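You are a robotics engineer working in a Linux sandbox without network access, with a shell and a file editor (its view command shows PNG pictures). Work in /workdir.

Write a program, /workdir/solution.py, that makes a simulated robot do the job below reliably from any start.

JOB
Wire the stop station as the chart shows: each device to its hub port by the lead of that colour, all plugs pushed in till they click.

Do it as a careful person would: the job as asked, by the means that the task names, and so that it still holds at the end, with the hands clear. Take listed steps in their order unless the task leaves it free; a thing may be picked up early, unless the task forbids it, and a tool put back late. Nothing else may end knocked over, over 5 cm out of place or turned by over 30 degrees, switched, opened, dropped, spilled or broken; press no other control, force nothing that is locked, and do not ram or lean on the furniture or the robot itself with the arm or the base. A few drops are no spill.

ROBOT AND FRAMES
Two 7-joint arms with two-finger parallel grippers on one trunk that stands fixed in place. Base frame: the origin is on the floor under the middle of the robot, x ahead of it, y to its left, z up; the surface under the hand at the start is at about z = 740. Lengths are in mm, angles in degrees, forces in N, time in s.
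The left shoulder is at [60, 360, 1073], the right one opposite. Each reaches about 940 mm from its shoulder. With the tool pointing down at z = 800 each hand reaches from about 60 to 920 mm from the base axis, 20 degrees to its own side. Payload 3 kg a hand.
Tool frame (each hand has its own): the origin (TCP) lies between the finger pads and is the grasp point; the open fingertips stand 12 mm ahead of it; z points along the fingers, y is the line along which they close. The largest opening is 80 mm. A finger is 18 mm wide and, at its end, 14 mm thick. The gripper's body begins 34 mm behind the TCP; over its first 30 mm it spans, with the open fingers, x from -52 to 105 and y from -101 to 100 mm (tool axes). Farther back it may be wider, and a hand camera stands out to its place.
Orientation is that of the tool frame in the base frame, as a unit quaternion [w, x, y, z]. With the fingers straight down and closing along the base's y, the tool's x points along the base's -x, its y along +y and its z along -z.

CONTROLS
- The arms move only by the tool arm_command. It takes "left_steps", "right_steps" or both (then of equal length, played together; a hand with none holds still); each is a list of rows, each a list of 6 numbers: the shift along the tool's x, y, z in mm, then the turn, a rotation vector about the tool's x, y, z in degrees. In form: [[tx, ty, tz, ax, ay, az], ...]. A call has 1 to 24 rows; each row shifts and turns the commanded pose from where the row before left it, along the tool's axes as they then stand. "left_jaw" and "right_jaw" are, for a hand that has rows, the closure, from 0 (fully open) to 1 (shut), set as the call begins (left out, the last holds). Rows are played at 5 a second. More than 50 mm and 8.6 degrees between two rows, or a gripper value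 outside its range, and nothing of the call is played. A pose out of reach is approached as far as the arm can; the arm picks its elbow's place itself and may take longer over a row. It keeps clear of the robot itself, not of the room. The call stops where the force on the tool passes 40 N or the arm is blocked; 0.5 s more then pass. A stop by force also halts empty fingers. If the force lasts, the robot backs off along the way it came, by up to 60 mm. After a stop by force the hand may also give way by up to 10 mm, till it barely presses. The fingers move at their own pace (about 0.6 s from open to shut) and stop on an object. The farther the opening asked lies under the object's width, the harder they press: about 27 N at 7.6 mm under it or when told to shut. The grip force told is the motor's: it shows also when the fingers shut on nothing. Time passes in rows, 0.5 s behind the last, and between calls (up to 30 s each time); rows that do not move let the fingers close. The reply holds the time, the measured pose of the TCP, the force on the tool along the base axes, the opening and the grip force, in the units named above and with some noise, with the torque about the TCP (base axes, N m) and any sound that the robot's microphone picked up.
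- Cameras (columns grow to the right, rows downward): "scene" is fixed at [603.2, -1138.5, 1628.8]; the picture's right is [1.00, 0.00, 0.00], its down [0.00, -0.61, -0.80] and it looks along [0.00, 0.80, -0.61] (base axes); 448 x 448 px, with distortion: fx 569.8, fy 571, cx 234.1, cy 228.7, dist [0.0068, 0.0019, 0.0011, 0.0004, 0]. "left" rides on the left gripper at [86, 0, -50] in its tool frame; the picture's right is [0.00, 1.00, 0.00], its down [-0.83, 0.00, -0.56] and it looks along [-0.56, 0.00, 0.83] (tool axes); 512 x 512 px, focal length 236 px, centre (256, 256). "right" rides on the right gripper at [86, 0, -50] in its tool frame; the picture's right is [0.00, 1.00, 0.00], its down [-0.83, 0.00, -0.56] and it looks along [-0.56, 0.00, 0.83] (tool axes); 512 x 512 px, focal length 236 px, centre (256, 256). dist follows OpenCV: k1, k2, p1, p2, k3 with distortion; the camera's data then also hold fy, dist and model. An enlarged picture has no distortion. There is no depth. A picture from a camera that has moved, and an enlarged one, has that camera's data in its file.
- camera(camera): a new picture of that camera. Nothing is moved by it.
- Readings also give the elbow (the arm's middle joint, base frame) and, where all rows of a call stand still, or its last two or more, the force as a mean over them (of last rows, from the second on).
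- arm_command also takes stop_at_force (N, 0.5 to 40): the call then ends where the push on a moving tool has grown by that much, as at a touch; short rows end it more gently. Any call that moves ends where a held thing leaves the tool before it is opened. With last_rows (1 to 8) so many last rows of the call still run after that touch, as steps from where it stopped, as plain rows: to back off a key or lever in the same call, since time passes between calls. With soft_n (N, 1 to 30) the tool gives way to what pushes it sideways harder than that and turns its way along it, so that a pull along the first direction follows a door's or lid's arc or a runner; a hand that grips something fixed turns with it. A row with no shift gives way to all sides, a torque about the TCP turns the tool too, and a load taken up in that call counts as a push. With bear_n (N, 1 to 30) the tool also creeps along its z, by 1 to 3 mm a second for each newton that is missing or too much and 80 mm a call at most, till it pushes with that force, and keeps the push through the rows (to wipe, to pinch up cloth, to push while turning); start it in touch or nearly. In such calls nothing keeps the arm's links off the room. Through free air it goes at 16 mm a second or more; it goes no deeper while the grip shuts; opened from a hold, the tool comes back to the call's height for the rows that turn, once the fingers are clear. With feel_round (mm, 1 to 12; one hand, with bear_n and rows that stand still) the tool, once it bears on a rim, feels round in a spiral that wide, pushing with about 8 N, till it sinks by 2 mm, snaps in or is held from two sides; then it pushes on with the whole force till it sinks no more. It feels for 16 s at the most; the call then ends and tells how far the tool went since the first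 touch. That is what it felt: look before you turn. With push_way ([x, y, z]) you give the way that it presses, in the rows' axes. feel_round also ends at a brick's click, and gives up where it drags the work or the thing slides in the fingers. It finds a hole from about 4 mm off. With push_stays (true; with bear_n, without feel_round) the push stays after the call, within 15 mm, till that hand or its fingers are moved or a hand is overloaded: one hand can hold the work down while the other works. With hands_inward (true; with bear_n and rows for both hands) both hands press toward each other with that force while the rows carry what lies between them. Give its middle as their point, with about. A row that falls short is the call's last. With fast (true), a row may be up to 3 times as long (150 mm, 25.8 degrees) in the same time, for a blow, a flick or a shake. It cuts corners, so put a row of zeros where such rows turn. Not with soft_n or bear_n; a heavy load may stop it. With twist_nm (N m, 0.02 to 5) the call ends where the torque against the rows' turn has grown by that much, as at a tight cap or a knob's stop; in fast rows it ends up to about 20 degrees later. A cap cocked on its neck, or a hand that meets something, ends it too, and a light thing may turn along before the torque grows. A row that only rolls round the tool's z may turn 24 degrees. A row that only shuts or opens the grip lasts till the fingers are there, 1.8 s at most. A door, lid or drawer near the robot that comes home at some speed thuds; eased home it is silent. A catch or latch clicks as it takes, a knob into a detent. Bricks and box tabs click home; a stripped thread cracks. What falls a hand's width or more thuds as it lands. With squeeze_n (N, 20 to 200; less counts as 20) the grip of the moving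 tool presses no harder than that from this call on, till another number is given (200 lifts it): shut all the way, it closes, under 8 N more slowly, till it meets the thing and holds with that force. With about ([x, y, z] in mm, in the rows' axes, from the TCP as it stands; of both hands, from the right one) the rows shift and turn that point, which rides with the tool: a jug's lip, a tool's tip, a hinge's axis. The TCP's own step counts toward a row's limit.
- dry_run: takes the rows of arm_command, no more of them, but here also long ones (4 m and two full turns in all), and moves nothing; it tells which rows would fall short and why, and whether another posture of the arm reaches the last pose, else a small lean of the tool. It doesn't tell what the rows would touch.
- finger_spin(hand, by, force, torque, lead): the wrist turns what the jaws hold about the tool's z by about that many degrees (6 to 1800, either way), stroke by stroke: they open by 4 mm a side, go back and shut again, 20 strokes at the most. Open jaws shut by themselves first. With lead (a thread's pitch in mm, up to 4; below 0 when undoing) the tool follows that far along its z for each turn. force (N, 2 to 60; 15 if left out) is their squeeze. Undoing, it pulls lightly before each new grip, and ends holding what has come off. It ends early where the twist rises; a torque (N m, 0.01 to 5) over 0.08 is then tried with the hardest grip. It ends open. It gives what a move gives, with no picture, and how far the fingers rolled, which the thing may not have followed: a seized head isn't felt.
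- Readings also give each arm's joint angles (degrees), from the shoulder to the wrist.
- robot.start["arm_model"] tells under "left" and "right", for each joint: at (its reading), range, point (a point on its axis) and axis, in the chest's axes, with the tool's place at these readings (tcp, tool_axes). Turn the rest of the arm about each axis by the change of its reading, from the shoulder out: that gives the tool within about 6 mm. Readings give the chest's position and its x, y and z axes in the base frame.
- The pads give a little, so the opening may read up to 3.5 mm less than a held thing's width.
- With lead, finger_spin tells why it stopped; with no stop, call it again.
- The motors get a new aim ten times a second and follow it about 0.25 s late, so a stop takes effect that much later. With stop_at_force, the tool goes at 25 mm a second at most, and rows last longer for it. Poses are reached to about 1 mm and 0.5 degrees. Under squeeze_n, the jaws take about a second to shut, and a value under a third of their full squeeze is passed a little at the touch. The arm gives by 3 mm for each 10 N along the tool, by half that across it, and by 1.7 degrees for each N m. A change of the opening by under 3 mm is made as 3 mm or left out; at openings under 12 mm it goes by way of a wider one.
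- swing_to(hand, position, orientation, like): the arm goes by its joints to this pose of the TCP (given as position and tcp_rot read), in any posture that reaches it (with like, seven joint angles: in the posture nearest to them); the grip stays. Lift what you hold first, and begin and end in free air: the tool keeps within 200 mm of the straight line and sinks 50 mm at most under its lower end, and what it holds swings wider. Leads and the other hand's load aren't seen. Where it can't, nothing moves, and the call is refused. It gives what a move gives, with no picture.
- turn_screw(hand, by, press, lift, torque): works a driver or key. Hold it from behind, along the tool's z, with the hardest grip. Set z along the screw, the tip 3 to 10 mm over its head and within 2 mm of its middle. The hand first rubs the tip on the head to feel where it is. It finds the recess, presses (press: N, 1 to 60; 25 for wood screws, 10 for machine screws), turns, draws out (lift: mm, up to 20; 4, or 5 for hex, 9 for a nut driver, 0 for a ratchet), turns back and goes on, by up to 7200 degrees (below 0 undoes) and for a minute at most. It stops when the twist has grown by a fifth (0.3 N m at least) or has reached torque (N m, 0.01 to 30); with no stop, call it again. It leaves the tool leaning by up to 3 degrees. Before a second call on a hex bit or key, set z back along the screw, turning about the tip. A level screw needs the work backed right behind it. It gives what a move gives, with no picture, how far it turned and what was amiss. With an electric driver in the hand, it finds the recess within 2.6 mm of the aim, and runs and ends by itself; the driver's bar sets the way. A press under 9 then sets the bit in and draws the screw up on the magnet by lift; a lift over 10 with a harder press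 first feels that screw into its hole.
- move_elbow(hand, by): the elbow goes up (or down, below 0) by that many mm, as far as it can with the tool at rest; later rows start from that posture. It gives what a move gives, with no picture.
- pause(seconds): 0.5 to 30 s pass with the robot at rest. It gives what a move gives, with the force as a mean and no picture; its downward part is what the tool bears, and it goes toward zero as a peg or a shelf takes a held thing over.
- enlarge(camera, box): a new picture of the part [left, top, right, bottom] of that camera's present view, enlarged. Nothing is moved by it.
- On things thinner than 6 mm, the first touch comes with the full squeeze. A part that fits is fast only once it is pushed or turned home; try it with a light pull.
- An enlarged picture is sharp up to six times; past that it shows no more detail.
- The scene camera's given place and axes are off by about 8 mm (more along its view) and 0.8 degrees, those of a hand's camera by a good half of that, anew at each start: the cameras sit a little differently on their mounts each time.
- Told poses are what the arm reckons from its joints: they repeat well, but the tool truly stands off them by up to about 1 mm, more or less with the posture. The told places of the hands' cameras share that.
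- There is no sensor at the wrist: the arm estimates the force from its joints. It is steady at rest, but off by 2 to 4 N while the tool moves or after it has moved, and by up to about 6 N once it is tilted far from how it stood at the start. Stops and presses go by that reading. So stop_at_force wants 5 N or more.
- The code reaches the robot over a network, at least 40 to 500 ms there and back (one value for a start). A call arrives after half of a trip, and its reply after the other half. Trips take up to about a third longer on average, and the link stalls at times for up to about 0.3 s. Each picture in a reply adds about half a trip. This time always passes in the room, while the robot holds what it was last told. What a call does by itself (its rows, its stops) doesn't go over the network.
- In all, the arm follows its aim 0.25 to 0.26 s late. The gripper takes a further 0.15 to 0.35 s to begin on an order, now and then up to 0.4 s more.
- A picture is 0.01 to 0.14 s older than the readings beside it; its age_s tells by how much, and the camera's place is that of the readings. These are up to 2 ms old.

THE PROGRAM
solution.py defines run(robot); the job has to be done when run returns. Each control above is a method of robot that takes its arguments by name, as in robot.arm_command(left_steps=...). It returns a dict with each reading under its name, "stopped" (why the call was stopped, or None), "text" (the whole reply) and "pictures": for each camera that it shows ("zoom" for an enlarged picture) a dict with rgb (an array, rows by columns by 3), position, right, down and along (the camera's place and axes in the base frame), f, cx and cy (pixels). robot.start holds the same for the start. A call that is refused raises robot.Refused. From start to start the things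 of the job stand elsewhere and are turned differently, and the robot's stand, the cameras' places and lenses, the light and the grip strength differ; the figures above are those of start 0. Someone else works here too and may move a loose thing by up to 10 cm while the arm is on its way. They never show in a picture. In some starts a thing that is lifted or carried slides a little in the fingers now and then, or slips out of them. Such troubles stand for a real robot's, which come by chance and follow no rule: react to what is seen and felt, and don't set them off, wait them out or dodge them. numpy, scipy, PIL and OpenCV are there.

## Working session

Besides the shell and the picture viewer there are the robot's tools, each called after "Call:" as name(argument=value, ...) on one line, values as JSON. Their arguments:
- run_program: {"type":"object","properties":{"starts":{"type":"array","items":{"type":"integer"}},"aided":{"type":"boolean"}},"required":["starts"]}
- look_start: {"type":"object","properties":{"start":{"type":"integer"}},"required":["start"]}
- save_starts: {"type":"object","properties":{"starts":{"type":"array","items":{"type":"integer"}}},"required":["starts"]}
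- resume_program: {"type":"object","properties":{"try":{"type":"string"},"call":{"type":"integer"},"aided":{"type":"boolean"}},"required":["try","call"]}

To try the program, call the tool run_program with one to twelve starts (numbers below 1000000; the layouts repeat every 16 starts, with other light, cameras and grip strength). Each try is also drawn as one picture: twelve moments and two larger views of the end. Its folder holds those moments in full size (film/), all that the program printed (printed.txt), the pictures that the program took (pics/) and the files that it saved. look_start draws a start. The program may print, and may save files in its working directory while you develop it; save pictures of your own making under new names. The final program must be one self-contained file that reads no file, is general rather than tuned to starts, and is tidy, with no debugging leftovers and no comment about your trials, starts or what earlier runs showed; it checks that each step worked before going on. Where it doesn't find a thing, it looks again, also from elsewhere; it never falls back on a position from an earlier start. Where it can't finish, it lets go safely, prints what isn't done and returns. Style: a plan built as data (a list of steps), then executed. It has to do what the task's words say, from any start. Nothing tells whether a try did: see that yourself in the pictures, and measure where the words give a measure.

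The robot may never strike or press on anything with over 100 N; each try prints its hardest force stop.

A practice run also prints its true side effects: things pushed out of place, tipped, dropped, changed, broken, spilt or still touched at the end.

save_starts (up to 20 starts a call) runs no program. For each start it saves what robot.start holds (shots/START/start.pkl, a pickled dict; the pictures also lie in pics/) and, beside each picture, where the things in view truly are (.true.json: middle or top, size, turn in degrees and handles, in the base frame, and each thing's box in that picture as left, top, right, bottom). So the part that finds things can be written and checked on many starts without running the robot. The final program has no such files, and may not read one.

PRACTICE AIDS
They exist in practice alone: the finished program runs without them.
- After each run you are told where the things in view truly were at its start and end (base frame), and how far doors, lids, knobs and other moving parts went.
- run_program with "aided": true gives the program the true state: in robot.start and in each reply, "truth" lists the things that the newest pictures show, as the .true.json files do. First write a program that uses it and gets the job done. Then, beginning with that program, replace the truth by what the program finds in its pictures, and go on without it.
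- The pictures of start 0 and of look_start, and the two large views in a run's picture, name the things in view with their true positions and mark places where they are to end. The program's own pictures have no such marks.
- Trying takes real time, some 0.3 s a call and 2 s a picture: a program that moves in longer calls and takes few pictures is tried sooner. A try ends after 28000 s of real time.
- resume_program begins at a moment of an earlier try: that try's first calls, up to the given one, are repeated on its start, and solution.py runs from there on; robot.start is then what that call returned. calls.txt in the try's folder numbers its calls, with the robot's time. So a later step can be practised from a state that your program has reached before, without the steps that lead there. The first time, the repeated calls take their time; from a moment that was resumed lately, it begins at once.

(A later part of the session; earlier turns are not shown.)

```bash
cd /workdir && ls && cat build.sh && wc -l src/*.py && cat src/p0_head.py
```

```text
__pycache__
a1.py
build.sh
cal.pkl
core.py
e10.py
e11.py
e12.py
e13.py
e14.py
e2.py
e29.py
e3.py
e30.py
e31.py
e32.py
e33.py
e4.py
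e5.py
e6.py
e7.py
e8.py
e9.py
e_common.py
ed.py
exp.sh
h0.py
h1.py
hang.pkl
hold.pkl
kin.py
lg.py
lib0.py
lib1.py
mkhang.py
mkhold.py
o1.txt
o2.txt
old
pics
runs
sh.py
shots
show.py
sm.py
solution.py
src
st.py
start0
t1.py
t10.py
t11.py
t12.py
t13.py
t14.py
t15.py
t16.py
t17.py
t18.py
t19.py
t2.py
t20.py
t21.py
t22.py
t23.py
t24.py
t25.py
t26.py
t27.py
t28.py
t29.py
t3.py
t30.py
t31.py
t32.py
t33.py
t34.py
t35.py
t36.py
t37.py
t38.py
t4.py
t5.py
t6.py
t7.py
t8.py
t9.py
top.py
tv.py
util.py
v
#!/bin/bash
cd /workdir
cat src/p[0-9]_*.py > core.py
if [ "$1" = final ]; then grep -v '^ *NOTE(' core.py > solution.py; else cat core.py src/dev.py > solution.py; fi
python3 -m py_compile solution.py
   87 src/dev.py
  167 src/p0_head.py
  120 src/p1_rail.py
  115 src/p2_chart.py
  175 src/p3_leads.py
  262 src/p4_station.py
  118 src/p5_arms.py
  393 src/p6_job.py
 1437 total
"""Wires the stop station as its chart shows.

The hand cameras find the sockets by their labels and read the chart. One hand
lifts a lead by one of its plugs, the other takes the plug that then hangs
below it, and both are pushed in till they click.
"""
from collections import Counter
from contextlib import suppress
from dataclasses import dataclass, field
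from functools import cache
from itertools import product

import cv2
import numpy as np
from scipy import ndimage, optimize
from scipy.linalg import block_diag
from scipy.spatial import cKDTree
from scipy.spatial.transform import Rotation
from scipy.stats import qmc

HANDS = ("left", "right")
SIDE = {"left": 1, "right": -1}
OTHER = {"left": "right", "right": "left"}
COLOURS = ("red", "green", "blue", "yellow", "white")

# The bench and the parts, in mm.
TABLE = 740.0
SOCKET_HEIGHT = 45.0
SOCKET_OFFSETS = np.array([240.0, 165, 80, 40, 0, -40, -80, -165, -240, -315])
IS_PORT = np.abs(SOCKET_OFFSETS) < 100
LABEL_RISE = np.where(IS_PORT, 27.0, 28.2)      # from a socket up to the middle of its label
LABEL_SIZES = np.where(IS_PORT[:, None], [18.0, 20.0], [46.0, 25.0])
HOUSING_RISE = np.where(IS_PORT, 43.0, 59.0)    # from a socket up to where a hand's brow clears its housing
PLUG_RADIUS = 7.5
PLUG_HALF = 30.0
BODY_FRONT, NUT_FRONT = 10.0, 19.0              # along a plug, from its middle
PLUG_PROFILE = ([-30.1, -30, -19.1, -19, 19, 19.1, 29.5, 29.6], [2.5, 3.5, 4.5, 7.5, 7.5, 5, 5, 0])
# A plug's edges: from and to along it, radius, from and to in degrees round it from the side that faces
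# the camera, and how far the way across the edge leans toward the nose.
HELD_EDGES = ((-29.7, -29.7, 2.5, 0, 100, 0), (-19, -19, 4.5, 0, 90, 0), (-18.5, -18.5, 7.5, 0, 160, 0),
              (10, 10, 7.2, 0, 65, 0), (19, 19, 7.4, 0, 65, 0))
BODY_EDGES = ((-17, 8, 7.45, 88, 88, 0), (-18.5, -18.5, 7.5, 95, 135, -0.5), (10, 10, 7.2, 0, 70, 1))
HANGING_EDGES = BODY_EDGES + ((12, 18, 7.4, 88, 88, 0), (19, 19, 7.4, 0, 70, 1), (29.5, 29.5, 5, 0, 80, 1))
CORD_RADIUS = 2.5
CORD_LENGTH = 375.0
CORD_STEP = 5.0

# A lead's colour as a multiple of the table's, and how well a plug must match its pattern.
TINTS = {"red": (1.57, 0.25, 0.20), "green": (0.33, 1.23, 0.52),
         "blue": (0.25, 0.67, 1.44), "yellow": (1.95, 1.47, 0.19)}
WHITE_WARMTH = 1.14             # the white lead's red over its blue
PLUG_MATCH, HELD_MATCH, HANGING_MATCH = 0.62, 0.6, 0.7

# Cells of a chart's row: left and right in lengths of its bar, top and bottom in rows.
NAME_BOX, DIGIT_BOX = (-0.83, 0.01, -0.6, 0.14), (1.04, 1.28, -0.7, 0.26)

# The hands.
FINGER_LINE = 0.29              # tangent of the angle from a hand camera's axis to the fingertips
CORD_GRIP = TABLE + 13.4        # height of the TCP with the fingertips just off the table
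PITCH = 20.0                    # a hand leans back by this much to hold a level plug
PLUG_IN_HAND = np.array([9.0, 0.0, -8.0])       # the plug's middle from the TCP: ahead, left, up
PADS = np.array([[0, 45.1, 2.4], [0, -45.1, 2.4]])      # the middles of the open pads, as the camera sees them
PLUG_BOX = [186, 275, 326, 415]                 # the part of a hand's picture that shows its plug
BROW = np.array([-35.0, 0.0, -45.0])            # the point of a hand that comes nearest to a housing
HANDS_APART = 245.0             # the least distance of two upright hands side by side
STRETCH = (330.0, 797.0)        # least and most from the shoulder to the wrist
ELBOW_OUT = [-76, 47, 104, 129, -48, 73, 52]    # a posture that keeps the wrists bent and apart
WRIST = 207.0                   # from the TCP back to the wrist
WIDE_OPEN, PLUG_OPENING, CORD_OPENING, SHUT = 80.0, 29.0, 20.0, 0.0
HAND_BALLS = np.array([[0, y, z, 24] for y in (-80, -40, 0, 40, 80) for z in (-55, -85)]
                      + [[0, 0, z, 55] for z in (-135, -180, -225)] + [[95, 0, -62, 22], [-30, 0, -62, 22]]
                      + [[0, y, -18, 15] for y in (-25, 0, 25)], float)

# A lead that hangs from a hand.
PLUG_HANG = np.array([76.0, 0.0, 366.0])        # from the hanging plug's middle to that of a level, held one
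CORD_HANG = np.array([46.0, 0.0, 376.0])        # the same to a hand that pinches the cord at its very end
LONGEST_TAIL = 140.0            # a cord is pinched no farther than this from a plug
CATCH_BACK, CATCH_HEIGHT = 215.0, TABLE + 135.0         # where the plug hangs: back from the rail, and how high
CATCH_YAW = 60.0                # the hand that takes it comes from this far to its own side
CATCH_SLANTS = ((-22, -20), (30, 20))           # least and most that it slants: away from itself, and aside
HANGING_BOX = [126, 95, 386, 355]               # the part of a hand's picture that shows the plug before it
DOWN = np.array([0.0, 0.0, -1.0])

PUSHES = ((24, 5), (28, 8), (30, 11))           # for each go at a socket: the force, and the width of the search

# Views of the rail: back from it, each hand's distance from its middle, height, yaw, pitch, roll.
OVERVIEWS = ((240, 20, 300), (200, -40, 280), (220, 70, 250))     # back from the rail, aside, height
SURVEY_POSES = ((185, 150, 170, -5, 30, 0), (100, 190, 160, -30, 0, 0),
                (60, 150, 105, 0, 15, 0), (110, 190, 125, 10, 25, 15))


class Trouble(Exception):
    """A step did not work out."""


def heading(yaw):
    return np.array([np.cos(np.radians(yaw)), np.sin(np.radians(yaw))])


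def bearing(vector):
    return np.degrees(np.arctan2(vector[..., 1], vector[..., 0]))


def wrap(angle, period=360.0):
    return (angle + period / 2) % period - period / 2


def turned(vectors, angle):
    return vectors @ np.array([heading(angle), heading(angle + 90)])


def at_height(xy, z):
    xy = np.asarray(xy, float)
    return np.concatenate([xy, np.full(xy.shape[:-1] + (1,), float(z))], -1)


def correlation(samples, pattern):
    samples = samples - samples.mean(-1, keepdims=True)
    pattern = pattern - pattern.mean()
    return samples @ pattern / (np.linalg.norm(samples, axis=-1) * np.linalg.norm(pattern) + 1e-6)


def point_tree(points):
    """For distances to these points on the table, of which there may be none."""
    return cKDTree(np.vstack([np.reshape(points, (-1, 2)), [[-1000, 0]]]))


# ---------------------------------------------------------------- pictures

class View:
    """A picture with its camera; `mount` corrects the camera's told pose."""

    def __init__(self, picture, hand, mount):
        self.rgb = np.asarray(picture["rgb"], np.float32)
        self.hand = hand
        self.focal = float(picture["f"])
        self.centre = np.array([picture["cx"], picture["cy"]], float) - 0.5
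        self.told_place = np.array(picture["position"], float)
        self.told_axes = np.array([picture[k] for k in ("right", "down", "along")], float)
        self.correct(mount)

    def correct(self, mount):
        self.place = self.told_place + mount[:3] @ self.told_axes
        self.axes = Rotation.from_rotvec(mount[3:], degrees=True).as_matrix() @ self.told_axes

    def project(self, points):
        local = (np.asarray(points, float) - self.place) @ self.axes.T
        return self.centre + self.focal * local[..., :2] / np.maximum(local[..., 2:], 1e-3)

    def rays(self, pixels):
        return at_height((np.asarray(pixels, float) - self.centre) / self.focal, 1.0) @ self.axes

    def clear_of_fingers(self, points):
        local = (points - self.place) @ self.axes.T
        return local[..., 1] < FINGER_LINE * local[..., 2]

    def sample(self, points, image=None):
        """The picture at a grid of points in space, and where it shows them."""
        pixels = self.project(points).astype(np.float32)
        shown = ((pixels > 1) & (pixels < len(self.rgb) - 2)).all(-1)
        image = self.rgb if image is None else image
        return cv2.remap(image, pixels, None, cv2.INTER_LINEAR, borderMode=cv2.BORDER_REPLICATE), shown


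def upright_grid(x, ys, zs):
    z, y = np.meshgrid(zs, ys, indexing="ij")
    return np.stack([np.full_like(y, x), y, z], -1)
```

```bash
cd /workdir && cat src/p4_station.py
```

```text
# ---------------------------------------------------------------- poses and room

@dataclass
class Pose:
    place: np.ndarray
    axes: np.ndarray

    def moved(self, *shift):
        return Pose(self.place + np.array(shift, float), self.axes)

    def at_height(self, z):
        return Pose(at_height(self.place[:2], z), self.axes)

    def lean(self):
        """The shortest turn, as a vector in degrees, that brings fingers from straight down to these."""
        x, y, z = self.axes[:, 2]
        return np.array([y, -x, 0]) * np.degrees(np.arccos(np.clip(-z, -1, 1))) / max(np.hypot(x, y), 1e-9)

    def yaw(self):
        return bearing(Rotation.from_rotvec(-self.lean(), degrees=True).apply(-self.axes[:, 0]))

    def of(self, points):
        return self.place + points @ self.axes.T


def hand_pose(place, yaw=0.0, pitch=0.0, roll=0.0):
    """Fingers down and camera behind, then turned, rolled and leant back."""
    turn = Rotation.from_euler("ZXY", [yaw, roll, -pitch], degrees=True).as_matrix()
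    return Pose(np.array(place, float), turn * [-1, 1, -1])


def hold_of(place, tilt=0.0, yaw=0.0):
    """A plug's pose in the tool's frame, from where it sits ahead, left and up, and how its nose is raised."""
    level = hand_pose(place, 0, PITCH).axes.T
    return Pose(level @ place, level @ Rotation.from_euler("ZY", [yaw, -tilt], degrees=True).as_matrix())


USUAL_HOLD = hold_of(PLUG_IN_HAND)


def plug_pose(xy, z, yaw=0.0, roll=0.0, hold=USUAL_HOLD):
    """The pose of a hand whose plug lies level and has its middle there."""
    axes = Rotation.from_euler("ZX", [yaw, roll], degrees=True).as_matrix() @ hold.axes.T
    return Pose(at_height(xy, z) - axes @ hold.place, axes)


def catch_pose(hand, place, nose=DOWN, back=0.0):
    """The pose of a hand that takes a plug which hangs there, slanted with it as far as there is room."""
    yaw = SIDE[hand] * CATCH_YAW
    outward, aside = turned(nose[:2], -yaw)
    slants = np.clip(np.degrees([np.arctan2(-outward, -nose[2]), np.arcsin(aside)]), *CATCH_SLANTS)
    axes = Rotation.from_euler("ZYZ", [yaw, 90 + slants[0], slants[1]], degrees=True).as_matrix() @ USUAL_HOLD.axes.T
    return Pose(place - axes @ USUAL_HOLD.place + at_height(back * heading(yaw), 0), axes)


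class PlugFit:
    """Matches a plug's edges to a picture. A fit is its shift, its tilt and its yaw from an expected pose."""

    def __init__(self, view, frame):
        self.view, self.frame, self.image = view, frame, cv2.GaussianBlur(np.sqrt(view.rgb), (0, 0), 1.3)

    def in_space(self, fits):
        noses = Rotation.from_euler("ZY", fits[..., [4, 3]] * [1, -1], degrees=True).apply([1, 0, 0])
        return self.frame.of(fits[..., :3]), noses @ self.frame.axes.T

    def steps(self, fits, edges, image, width):
        """For each fit, by how much an image differs from just inside to just outside these edges."""
        along, radius, angle, lean = edge_points(edges).T[..., None]
        middles, noses = (part[:, None] for part in self.in_space(np.atleast_2d(fits)))
        aside = np.cross(noses, self.view.place - middles)
        aside /= np.linalg.norm(aside, axis=-1, keepdims=True)
        outward = np.cos(angle) * np.cross(aside, noses) + np.sin(angle) * aside
        edge, across = middles + along * noses + radius * outward, width * (outward + lean * noses)
        return self.view.sample(edge - across, image)[0] - self.view.sample(edge + across, image)[0]

    def match(self, fits, edges, width):
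        contrast = np.linalg.norm(self.steps(fits, edges, self.image, width), axis=-1)
        return (contrast / (contrast + 0.5)).mean(1)

    def search(self, score, spans, widths):
        """The best fit within these spans: of many tries, ever fewer are refined, with ever narrower edges."""
        sight = (self.frame.place - self.view.place) @ self.frame.axes
        aside = np.cross(sight, [1, 0, 0])
        ways = np.array([sight, aside, np.cross(aside, sight)])
        strides = np.diag([4.5, 0.8, 1.4, 4.5, 3.5]) @ block_diag(ways / np.linalg.norm(ways, axis=1)[:, None], np.eye(2))
        fits, chance = (2 * qmc.Sobol(5, scramble=False).random_base2(15) - 1) * spans, np.random.default_rng(0)
        scores = np.concatenate([score(part, widths[0]) for part in np.split(fits, 16)])
        for width, kept in zip(widths, (150, 40, 10, 3)):
            fits = fits[np.argsort(-scores)[:kept]]
            for _ in range(3):
                shifts = chance.normal(0, width, (kept, 1600 // kept, 5)) @ strides
                tries = np.concatenate([fits[:, None], fits[:, None] + shifts], axis=1)
                rated = score(tries.reshape(-1, 5), width).reshape(kept, -1)
                fits, scores = tries[np.arange(kept), rated.argmax(1)], rated.max(1)
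        return fits[scores.argmax()]


def oddness(fits, usual):
    """Grows slowly as fits lie farther from the expected pose than is usual."""
    return np.log1p((fits / usual) ** 2).sum(-1)


@cache
def edge_points(edges):
    points = []
    for first, last, radius, start, end, lean in edges:
        count = round(np.hypot(last - first, np.radians(end - start) * radius) / 1.5) + 1
        points += [(along, radius, side * angle, lean) for side in (1, -1) for along, angle
                   in zip(np.linspace(first, last, count), np.radians(np.linspace(start, end, count)))]
    return np.array(points)


def find_hold(view, pose, droop):
    """How the plug sits in the hand, its nose lower by `droop` than it looks; None where it is not found."""
    fitter = PlugFit(view, Pose(pose.of(USUAL_HOLD.place), pose.axes @ USUAL_HOLD.axes))

    def score(fits, width):
        return fitter.match(fits, HELD_EDGES, width) - 0.012 * oddness(fits, (3, 1, 2, 5, 2))

    fit = fitter.search(score, (12, 1, 10, 28, 0), (0.5, 0.3, 0.2, 0.2))
    match = fitter.match(fit, HELD_EDGES, 0.2)[0]
    NOTE("", "HOLD", fit + [*PLUG_IN_HAND, 0, 0], 100 * match)
    return hold_of(PLUG_IN_HAND + fit[:3], fit[3] - droop, fit[4]) if match > HELD_MATCH else None


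def find_hanging(view, colour, edge, near, nose):
    """The middle and the nose's way of the plug that hangs about there; None where it is not found."""
    rays = view.rays(np.moveaxis(np.indices(view.rgb.shape[:2])[::-1], 0, -1))
    on_table = view.place[0] + rays[..., 0] * (TABLE - view.place[2]) / rays[..., 2] > edge + 3
    ratio = cv2.GaussianBlur((view.rgb + 2) / (np.median(view.rgb[on_table], axis=0) + 2), (0, 0), 1.5)
    if colour == "white":
        share = (0.09 - np.abs(ratio[..., 0] / ratio[..., 2] - WHITE_WARMTH)) / 0.04 * (ratio.min(-1) > 0.5) * on_table
    else:
        share = colour_shares(ratio)[colour] / 0.25
    share = cv2.GaussianBlur(np.clip(share, 0, 1).astype(np.float32), (0, 0), 3)
    fitter = PlugFit(view, Pose(near, Rotation.align_vectors([nose], [[1, 0, 0]])[0].as_matrix()))

    def score(fits, width):
        return (fitter.match(fits, HANGING_EDGES, width) + 0.4 * fitter.steps(fits, BODY_EDGES, share, 3 * width).mean(1)
                - 0.02 * oddness(fits, (15, 25, 25, 12, 12)))

    fit = fitter.search(score, (45, 60, 60, 40, 40), (1.5, 0.8, 0.4, 0.25))
    NOTE("", "FIT", fitter.in_space(fit), 100 * score(fit, 0.25)[0], 100 * fitter.match(fit, HANGING_EDGES, 0.25)[0])
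    return fitter.in_space(fit) if score(fit, 0.25)[0] > HANGING_MATCH else None


@dataclass
class Station:
    sockets: np.ndarray
    edge: float                                     # x of the table's front edge
    wired: list = field(default_factory=list)

    @property
    def face(self):
        return self.sockets[:, 0].mean()

    @property
    def middle(self):
        return self.sockets[[0, -1], 1].mean()

    def hanging_place(self, height=CATCH_HEIGHT):
        return np.array([self.face - CATCH_BACK, 0, height])

    def beside(self, y, margin):
        return (y < self.sockets[0, 1] + margin) & (y > self.sockets[-1, 1] - margin)

    def hides(self, camera, cells):
        share = (self.face - camera[0]) / np.maximum(cells[..., 0] - camera[0], 1e-6)
        hit = camera + share[..., None] * (cells - camera)
        return (share < 1) & (hit[..., 2] > TABLE + 18) & self.beside(hit[..., 1], 70)

    def depth_under(self, points, wires=None, margin=25.0):
        """How deep points lie under the bows of plugged leads; below 0 in front of them."""
        points = np.atleast_2d(points)
        depth = np.full(len(points), -1000.0)
        for wire in self.wired if wires is None else wires:
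            ends = self.sockets[[wire.device, wire.port], 1]
            half = np.ptp(ends) / 2
            aside = np.maximum(np.abs(points[:, 1] - ends.mean()) - margin, 0) / half
            bow = 70 + (np.sqrt(max((CORD_LENGTH / 2) ** 2 - half ** 2, 900)) - 25) * (1 - aside ** 1.5)
            depth = np.maximum(depth, np.where(aside < 1, points[:, 0] - self.face + bow, -1000))
        return depth

    def room_for(self, pose):
        """How far a low hand stays from the rail, the plugs in it and the raised parts of their cords."""
        balls, radii = pose.of(HAND_BALLS[:, :3]), HAND_BALLS[:, 3]
        room = np.where(self.beside(balls[:, 1], 100), self.face - balls[:, 0] - radii, 1000).min()
        for wire, (back, sag) in product(self.wired, ((15, 0), (40, 0), (65, 5), (90, 15))):
            points = self.sockets[[wire.device, wire.port]] - [back, 0, sag]
            room = min(room, (np.linalg.norm(balls - points[:, None], axis=-1) - radii).min() - PLUG_RADIUS)
        return room


# ---------------------------------------------------------------- choosing a way

@dataclass
class Way:
    """The pose in which a hand takes a lead from the table, by a plug or by the cord behind it."""
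    cost: float
    hand: str
    grip: Pose
    plug: Plug
    tail: float = 0.0           # the length of cord to that plug; below 0 where the plug lies behind the hand


def cheapest(ways):
    return min(filter(None, ways), key=lambda way: way.cost, default=None)


def shortfall(value, enough):
    return np.maximum(0, enough - value)


class Planner:
    """Finds how a hand can get hold of one loose lead."""

    def __init__(self, arms, station, lead, own, clutter):
        self.arms, self.station, self.lead, self.own, self.others = arms, station, lead, own, point_tree(clutter)

    def finger_room(self, grip, opening):
        """How far fingers that straddle this lead stay from the rest of it and from other leads."""
        place, yaw = grip.place[:2], grip.yaw()
        feet = place + turned(np.array(list(product((-4, 4), np.linspace(-1, 1, 5) * (opening / 2 + 8)))), yaw)
        rooms = [self.others.query(feet)[0]]
        for points, band, radius in ((self.lead.points(), opening / 2 - 3, 4), (self.own, opening / 2 + 6, 0)):
            rooms.append(point_tree(points[np.abs((points - place) @ heading(yaw + 90)) > band]).query(feet)[0] - radius)
        return np.min(rooms) - 6

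    def rated(self, way, opening):
        """The way with the cost of its hazards added, if the hand can get there at all."""
        station, hand, grip = self.station, way.hand, way.grip
        reach = min(self.arms.spare_reach(hand, pose) for pose in (grip, grip.moved(0, 0, 80)))
        if reach < 3 or grip.place[0] < station.edge + 5:
            return None
        room, fingers = station.room_for(grip), self.finger_room(grip, opening)
        way.cost += (0.3 * shortfall(fingers, 8) + 0.03 * shortfall(reach, 50) + 0.1 * shortfall(room, 20)
                     + 0.02 * shortfall(-station.depth_under(grip.place[:2])[0], 0)
                     + 0.005 * abs(self.arms.wrist_turn(hand, grip)[1]))
        return way if room > 5 and fingers > 0 else None

    def by_plug(self, plug, hand):
        for twist in (0, 7, -7, 14, -14):
            grip = plug_pose(plug.place, TABLE + PLUG_RADIUS, plug.yaw + twist)
            yield self.rated(Way(0.1 * abs(twist) + 6 * shortfall(plug.score, 0.8), hand, grip, plug), PLUG_OPENING)

    def by_cord(self, plug, hand):
        for index, side in product(range(6, len(plug.cord) - 2, 2), (1, -1)):
            tail, yaw = index * CORD_STEP, bearing(side * (plug.cord[index - 2] - plug.cord[index + 2]))
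            if tail <= LONGEST_TAIL:
                grip = hand_pose(at_height(plug.cord[index], CORD_GRIP), yaw)
                yield self.rated(Way(3 + 0.01 * tail, hand, grip, plug, side * tail), CORD_OPENING)

    def ways(self):
        return [way for plug, hand in product(self.lead.plugs, HANDS)
                for way in (*self.by_plug(plug, hand), *self.by_cord(plug, hand)) if way]

    def covered_by(self, wire):
        """How much of this lead that wire would lie over, once it is in."""
        depths = self.station.depth_under(self.lead.points(), [wire])
        return np.clip(depths / 30, 0, 1).mean() if len(depths) else 0.5
```

```bash
cd /workdir && cat src/p6_job.py
```

```text
# ---------------------------------------------------------------- the job

class Job:
    """The steps of the plan, and what they have found out so far."""

    def __init__(self, robot):
        self.arms = Arms(robot)
        self.station = self.label_texts = None
        self.wires = []
        self.wire = self.way = None         # the lead in work, and how it is taken from the table
        self.holding = {}                   # by hand: the radius of the part of it that the hand has
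        self.tried = []                     # where leads have been taken before
        self.failures = 0                   # since the last lead was plugged in

    def open_wires(self):
        return [wire for wire in self.wires if wire not in self.station.wired]

    def look_with_both(self, x, y, apart, z, yaw=0, pitch=0, roll=0):
        self.arms.rise(TABLE + 150)
        self.arms.move({hand: hand_pose([x, y + side * apart, z], side * yaw, pitch, side * roll)
                        for hand, side in SIDE.items()}, dict.fromkeys(HANDS, WIDE_OPEN))
        return [self.arms.look(hand) for hand in HANDS]

    def overview(self, face, middle):
        back, aside, height = OVERVIEWS[self.failures % len(OVERVIEWS)]
        views = self.look_with_both(face - back, middle + aside, 220, TABLE + height)
        self.arms.put_elbows_out()
        return views

    def survey(self):
        """Finds the sockets, the table's edge and the cameras' true mounts."""
        views = self.overview(780, -20)
        self.arms.put_elbows_out()
        labels = find_rail(views)
        face, middle = labels[:, 0].mean(), labels[[0, -1], 1].mean()
        for back, apart, height, *angles in SURVEY_POSES:
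            views += self.look_with_both(face - back, middle, apart, TABLE + height, *angles)
        self.arms.mounts, labels = calibrate(views, labels, {hand: self.arms.pose(hand).of(PADS) for hand in HANDS})
        self.label_texts = [label_writing(views, *label) for label in zip(labels, LABEL_SIZES, 2 - IS_PORT)]
        edge = find_edge(self.overview(face, middle), face)
        self.station = Station(labels - np.outer(LABEL_RISE, [0, 0, 1]), edge)
        NOTE(self.station.face, self.station.sockets[4], edge)

    def read_chart(self):
        """Reads the chart from enlarged pictures, till two readings agree."""
        face, readings = self.station.face, []
        for back, apart in ((140, 150), (190, 165), (110, 230)):
            for view in self.look_with_both(face - back, self.station.middle / 2, apart, TABLE + 340, 0, 48):
                try:
                    close = self.arms.look(view.hand, chart_box(view, find_bars(view, face)))
                    wires = read_rows(close, find_bars(close, face), self.label_texts)
                except Trouble as trouble:
                    NOTE(trouble)
                    continue
                if wires in readings:
                    self.wires = wires
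                    NOTE(wires)
                    return
                readings.append(wires)
        raise Trouble("the chart cannot be read")

    def planners(self, maps, colours):
        """A planner for each of these leads, from the map that shows it best."""
        leads = {colour: max((m.lead(colour) for m in maps), key=Lead.clearness) for colour in colours}
        covered = {colour: np.concatenate([m.covered(colour) for m in maps]) for colour in COLOURS}
        filled = {colour: np.concatenate([covered[colour], lead.points()]) for colour, lead in leads.items()}
        return {colour: Planner(self.arms, self.station, lead, covered[colour],
                                np.concatenate([filled.get(c, covered[c]) for c in COLOURS if c != colour]))
                for colour, lead in leads.items()}

    def scan(self):
        station = self.station
        maps = [TableMap(view, station, [station.edge - 90, view.place[1] - 480],
                         [station.face + 60, view.place[1] + 480], 1.5)
                for view in self.overview(station.face, station.middle)]
        return self.planners(maps, [wire.colour for wire in self.open_wires()])

    def close_look(self, hand, place):
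        return TableMap(self.arms.look(hand), self.station, place - 140, place + 140, 1.0)

    def choose_lead(self):
        """Chooses a lead that lies free, and whose bow will lie over little of the others."""
        if self.holding:
            return
        self.wire, wires, options = None, self.open_wires(), []
        planners, tried = self.scan(), point_tree(self.tried)
        for wire in wires:
            planner = planners[wire.colour]
            order = 3 * min(planner.lead.buried, 4) + 8 * sum(
                planners[other.colour].covered_by(wire) - planner.covered_by(other) for other in wires if other is not wire)
            options += [(way.cost + order + 1.5 * len(tried.query_ball_point(way.grip.place[:2], 20)), wire, way)
                        for way in planner.ways()]
            NOTE("", wire.colour, "%.1f" % order, cheapest(planner.ways()))
        if not options:
            raise Trouble("no lead lies where it can be taken")
        _, self.wire, self.way = min(options, key=lambda option: option[0])
        NOTE("", "WAY", self.wire.colour, self.way, planners)
        self.tried.append(self.way.grip.place[:2])

    def waiting_pose(self, hand, *other_ys):
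        """Where a hand is out of the way of the other one, which works at these places across the table."""
        y = max([SIDE[hand] * y + 420 for y in other_ys] + [240])
        return hand_pose([self.station.face - 260, SIDE[hand] * y, TABLE + 260])

    def plug_grip(self, close):
        """The grip on the chosen plug as a close look shows it."""
        colour, chosen = self.wire.colour, self.way.plug
        planner = self.planners([close], [colour])[colour]
        NOTE("", chosen, *planner.lead.plugs)
        way = cheapest(way for plug in planner.lead.plugs for way in planner.by_plug(plug, self.way.hand)
                       if np.linalg.norm(plug.place - chosen.place) < 20 and abs(wrap(plug.yaw - chosen.yaw)) < 25)
        return way and way.grip

    def cord_grip(self, close):
        """The grip on the chosen piece of cord as a close look shows it."""
        offsets = close.covered(self.wire.colour) - self.way.grip.place[:2]
        offsets = offsets[np.linalg.norm(offsets, axis=1) < 10]
        return self.way.grip.moved(*offsets.mean(0), 0) if len(offsets) > 25 else None

    def take_lead(self):
        """Looks at the chosen part of the lead from close by, and takes it as it lies then."""
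        if self.holding:
            return
        arms, hand, grip = self.arms, self.way.hand, self.way.grip
        radius, opening, refine = ((CORD_RADIUS, CORD_OPENING, self.cord_grip) if self.way.tail
                                   else (PLUG_RADIUS, PLUG_OPENING, self.plug_grip))
        hover = arms.within_reach(hand, grip.moved(*(-85 * grip.axes[:, 2] * [0.5, 0.5, 1])))
        arms.move({hand: [hover.moved(0, 0, 45), hover],
                   OTHER[hand]: 2 * [self.waiting_pose(OTHER[hand], hover.place[1], 0)]}, {hand: opening})
        grip = refine(self.close_look(hand, grip.place[:2]))
        if not grip:
            raise Trouble(f"the {self.wire.colour} lead does not lie as it did")
        arms.lower(hand, grip)
        self.close_on(hand, radius)

    def close_on(self, hand, radius):
        self.arms.set_opening(hand, SHUT)
        if not self.arms.holds(hand, radius):
            raise Trouble(f"the {self.wire.colour} lead was missed")
        self.holding[hand] = radius

    def check_held(self):
        if not all(self.arms.holds(*held) for held in self.holding.items()):
            raise Trouble(f"the {self.wire.colour} lead has slipped out")

    def hanging_pose(self, hand, height):
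        """The pose of a hand from which the lower plug hangs at this height."""
        place = self.station.hanging_place(height)
        if self.holding[hand] == CORD_RADIUS:
            return hand_pose(place + CORD_HANG * [np.sign(self.way.tail), 1, 1] + DOWN * abs(self.way.tail))
        yaw = -SIDE[hand] * 50 * (self.failures % 3)
        return plug_pose(place[:2] + turned(PLUG_HANG[:2], yaw), height + PLUG_HANG[2], yaw)

    def hoist(self):
        """Lifts the lead straight up till it is off the table, and brings it between the hands."""
        if len(self.holding) > 1:
            return
        arms, (hand,) = self.arms, self.holding
        here, top = arms.pose(hand), self.hanging_pose(hand, CATCH_HEIGHT)
        if here.place[2] < top.place[2] - 130:
            start = here.moved(*(-30 * here.axes[:, 2]))
            clear = start.moved(-shortfall(self.station.face - start.place[0], 150), 0, 0)
            heights = np.linspace(start.place[2], top.place[2] - 50, 4)[1:]
            arms.move({hand: [start] + [arms.within_reach(hand, clear.at_height(z)) for z in heights]}, pace=22.0)
            self.check_held()
        arms.move({hand: top}, pace=16.0)
        self.check_held()

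    def plug_at_rest(self, hand, place, nose, looks):
        """The hanging plug's middle and its nose's way, once so many looks at uneven times agree."""
        sightings = []
        for seconds in 6 * (0.5, 0.9, 1.3):
            found = find_hanging(self.arms.look(hand, HANGING_BOX), self.wire.colour, self.station.edge, place, nose)
            sightings = (sightings + [found])[-looks:] if found else []
            if len(sightings) == looks and np.ptp(sightings, axis=0)[0].max() < 3:
                return np.mean(sightings, axis=0)
            self.arms.call("pause", seconds=seconds)
            self.check_held()
        raise Trouble(f"the hanging {self.wire.colour} plug is not seen at rest")

    def catch_plug(self):
        """Takes the hanging plug with the free hand, which looks at it from two places on its way."""
        if len(self.holding) > 1:
            return
        arms, (holder,) = self.arms, self.holding
        hand, place, nose = OTHER[holder], self.station.hanging_place(), DOWN
        arms.move({hand: catch_pose(hand, place, back=120)}, {hand: WIDE_OPEN})
        arms.call("pause", seconds=7)
        for back, looks in ((60, 2), (45, 3)):
            arms.move({hand: catch_pose(hand, place, nose, back)}, pace=15.0)
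            place, nose = self.plug_at_rest(hand, place, nose, looks)
        arms.move({hand: catch_pose(hand, place, nose)}, pace=12.0)
        self.close_on(hand, PLUG_RADIUS)

    def put_cord_down(self):
        """A hand that has the lead by its cord lowers its end beside the other hand and lets go."""
        for hand in [hand for hand, radius in self.holding.items() if radius == CORD_RADIUS]:
            arms, caught = self.arms, self.arms.pose(OTHER[hand])
            low = hand_pose(at_height(caught.place[:2] + [0, SIDE[hand] * 165], TABLE + 105))
            arms.move({hand: [low.at_height(0.6 * low.place[2] + 0.4 * arms.pose(hand).place[2]), low]}, pace=25.0)
            self.check_held()
            del self.holding[hand]
            arms.command({hand: np.zeros((6, 6))}, {hand: WIDE_OPEN})
            arms.move({hand: [low.moved(0, 0, 150), self.waiting_pose(hand, 0)]}, pace=25.0)

    def door_pose(self, hand, back=0.0, up=0.0, hold=USUAL_HOLD):
        """The hand with its plug's nose just before its socket, rolled toward its shoulder if that is far."""
        x, y, z = self.station.sockets[self.wire.socket(hand)]
        for roll in range(0, 29, 2):
            seated = plug_pose([x - NUT_FRONT, y], z, 0, -SIDE[hand] * roll, hold)
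            if self.arms.spare_reach(hand, seated) > 18:
                break
        return seated.moved(NUT_FRONT - PLUG_HALF - 6 - back, 0, up)

    def standby_pose(self, hand):
        """Where a hand keeps its plug while the other one works at its socket."""
        span = np.ptp(self.station.sockets[[self.wire.device, self.wire.port], 1])
        return self.door_pose(hand, 25, 45).moved(0, SIDE[hand] * max(0, HANDS_APART + 15 - span), 0)

    def carry_to_rail(self):
        """Brings the hands before the sockets. The upper one starts, to draw the cord clear of the other's camera."""
        arms, first = self.arms, self.wire.hand_at(self.wire.device)
        goals = {first: self.door_pose(first, 15, 45), OTHER[first]: self.standby_pose(OTHER[first])}
        heights = {hand: 0.45 * arms.pose(hand).place[2] + 0.55 * (TABLE + 170) for hand in HANDS}
        sides = {hand: plug_pose((self.station.face - 130, side * 140), heights[hand]) for hand, side in SIDE.items()}
        upper = max(HANDS, key=heights.get)
        arms.move({upper: sides[upper]}, pace=25.0)
        arms.move({hand: [sides[hand], goals[hand]] for hand in HANDS}, pace=25.0, stop_at_force=20)
        self.measured_hold(OTHER[first])

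    def measured_hold(self, hand, droop=0.0):
        """How the plug sits in the hand. One that could not be pushed in so is given up, to be taken anew."""
        self.check_held()
        socket, hold = self.wire.socket(hand), find_hold(self.arms.look(hand, PLUG_BOX), self.arms.pose(hand), droop)
        if not hold or self.door_pose(hand, hold=hold).of(BROW)[2] < self.station.sockets[socket, 2] + HOUSING_RISE[socket] - 1:
            del self.holding[hand]
            raise Trouble(f"a {self.wire.colour} plug sits badly in the fingers")
        return hold

    def plug_in(self, socket):
        """Sets the plug straight before its socket, feels it in and pushes till it clicks."""
        arms, hand, hold, droop = self.arms, self.wire.hand_at(socket), USUAL_HOLD, 0.0
        for push, spiral in PUSHES:
            arms.move({hand: self.door_pose(hand, 15, 8, hold)}, pace=20.0)
            hold = self.measured_hold(hand, droop)
            door = self.door_pose(hand, hold=hold)
            arms.move({hand: [door.moved(-8, 0, 0), door]}, pace=8.0)
            self.check_held()
            reply = arms.command({hand: np.zeros((4, 6))}, bear_n=push, feel_round=spiral,
                                 push_way=door.axes[0].tolist())
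            NOTE(arms.pose(hand).place - door.place)
            if "snap" in reply.get("heard", ""):
                self.wire.seats[hand] = arms.pose(hand)
                del self.holding[hand]
                arms.let_go(hand)
                return
            ahead, _, up = arms.pose(hand).place - door.place
            if ahead > 9:       # it has jammed askew, by about a degree for each mm that the hand has risen
                droop += up
            arms.move({hand: arms.pose(hand).moved(-25, 0, 0)}, pace=8.0)
        raise Trouble(f"the {self.wire.colour} plug does not click in")

    def plug_into_device(self):
        self.plug_in(self.wire.device)
        hand = self.wire.hand_at(self.wire.device)
        self.arms.move({hand: self.waiting_pose(hand, self.station.sockets[self.wire.port, 1])})

    def plug_into_hub(self):
        self.arms.move({self.wire.hand_at(self.wire.port): self.door_pose(self.wire.hand_at(self.wire.port), 15, 40)})
        self.plug_in(self.wire.port)
        self.station.wired.append(self.wire)
        self.wire, self.way, self.failures = None, None, 0

    def inspect(self):
        """Looks that all plugs which were pushed in still stand in their sockets."""
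        station = self.station
        views = self.look_with_both(station.face - 120, station.middle, 150, TABLE + 200, 0, 10)
        for wire in station.wired:
            out = [hand for hand in HANDS
                   if not any(shows_plug(view, station.sockets[wire.socket(hand)], wire.colour) for view in views)]
            if out:
                station.wired.remove(wire)
                self.wire, wire.seats = wire, {hand: wire.seats[hand] for hand in HANDS if hand not in out}
                raise Trouble(f"a {wire.colour} plug has come out")

    def keep_one_hold(self):
        """Frees and clears away the hands but for one, which has the lead or is to pull its plug out."""
        arms = self.arms
        held = sorted((held for held in self.holding.items() if arms.holds(*held)), key=lambda held: arms.pose(held[0]).place[2])
        seated = list(self.wire.seats if self.wire else [])
        self.holding = {} if seated else dict(held[-1:])
        for hand in set(HANDS) - set(self.holding):
            pose = arms.pose(hand)
            with suppress(Trouble):
                if pose.place[0] > self.station.face - 80 and pose.place[2] < TABLE + 120:
                    arms.move({hand: pose.moved(-25, 0, 0)}, pace=8.0)
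                if arms.holds(hand, PLUG_RADIUS) or pose.place[2] < TABLE + 190:
                    arms.let_go(hand)
        for hand in {*seated, *self.holding}:
            ys = [0, arms.pose(hand).place[1], self.station.sockets[self.wire.socket(hand), 1]]
            arms.move({OTHER[hand]: [arms.pose(OTHER[hand]).moved(0, 20 * SIDE[OTHER[hand]], 50),
                                     self.waiting_pose(OTHER[hand], *ys)]})

    def pull_out(self):
        """Pulls out a plug whose lead has come loose at its other end, so that it can be hung up again."""
        arms = self.arms
        if self.wire and self.wire.seats:
            (hand, seat), = self.wire.seats.items()
            arms.move({hand: seat.moved(*(-70 * seat.axes[:, 2]))}, {hand: PLUG_OPENING - 3})
            arms.lower(hand, seat.moved(-3, 0, 0))
            self.close_on(hand, PLUG_RADIUS)
            self.wire.seats = {}
            arms.move({hand: seat.moved(-35, 0, 0)}, pace=4.0)

    def lay_down(self):
        """Lays a held lead down along the table."""
        for hand in list(self.holding):
            self.hoist()
            touching = self.hanging_pose(hand, TABLE + 20)
            aside = SIDE[hand] * 0.65 * (touching.place[2] - TABLE)
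            end = Pose(self.station.hanging_place(TABLE + 40) + [30, aside, 0], touching.axes)
            self.holding.clear()
            self.arms.move({hand: [touching, end.at_height(0.5 * (touching.place[2] + TABLE)), end]}, pace=16.0)
            self.arms.let_go(hand)

    def start_afresh(self):
        """After every fourth failure the lead is laid down, to be taken anew."""
        if self.failures % 4 == 0:
            self.lay_down()

    def clear_hands(self):
        if not self.holding:
            self.arms.rise(TABLE + 200)

    def all_wired(self):
        return not self.open_wires()


# ---------------------------------------------------------------- the plan

@dataclass
class Stage:
    """Steps that are gone through till a goal is reached, or till they have failed so often in a row."""
    goal: str
    steps: list
    reached: callable
    patience: int


PLAN = [
    Stage("finding the sockets", [Job.survey], lambda job: job.station, 3),
    Stage("reading the chart", [Job.read_chart], lambda job: job.wires, 2),
    Stage("plugging in the leads", [Job.choose_lead, Job.take_lead, Job.hoist, Job.catch_plug, Job.put_cord_down,
                                    Job.hoist, Job.catch_plug, Job.carry_to_rail, Job.plug_into_device,
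                                    Job.plug_into_hub, Job.inspect], Job.all_wired, 10),
]
RECOVERY = [Job.keep_one_hold, Job.pull_out, Job.start_afresh, Job.clear_hands]
GIVING_UP = [Job.lay_down, Job.clear_hands]
MOST_ROUNDS = 40


def attempt(job, steps):
    """Goes through the steps till one fails, and tells whether all of them worked."""
    try:
        for step in steps:
            NOTE(step.__name__)
            step(job)
    except Trouble as trouble:
        NOTE("TROUBLE", step.__name__, trouble, job.arms.look("left") and job.arms.look("right") and "")
        print(f"Trouble: {trouble}.")
        return False
    return True


def run(robot):
    job = Job(robot)
    for stage in PLAN:
        job.failures = 0
        for _ in range(MOST_ROUNDS):
            if stage.reached(job) or job.failures >= stage.patience:
                break
            if not attempt(job, stage.steps):
                job.failures += 1
                for step in RECOVERY:
                    attempt(job, [step])
        if not stage.reached(job):
            for step in GIVING_UP:
                attempt(job, [step])
            print(f"Not done: {stage.goal}.", *(f"The {wire.colour} lead is not in." for wire in job.open_wires()))
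            return
    print("All leads are plugged in as the chart shows.")
```

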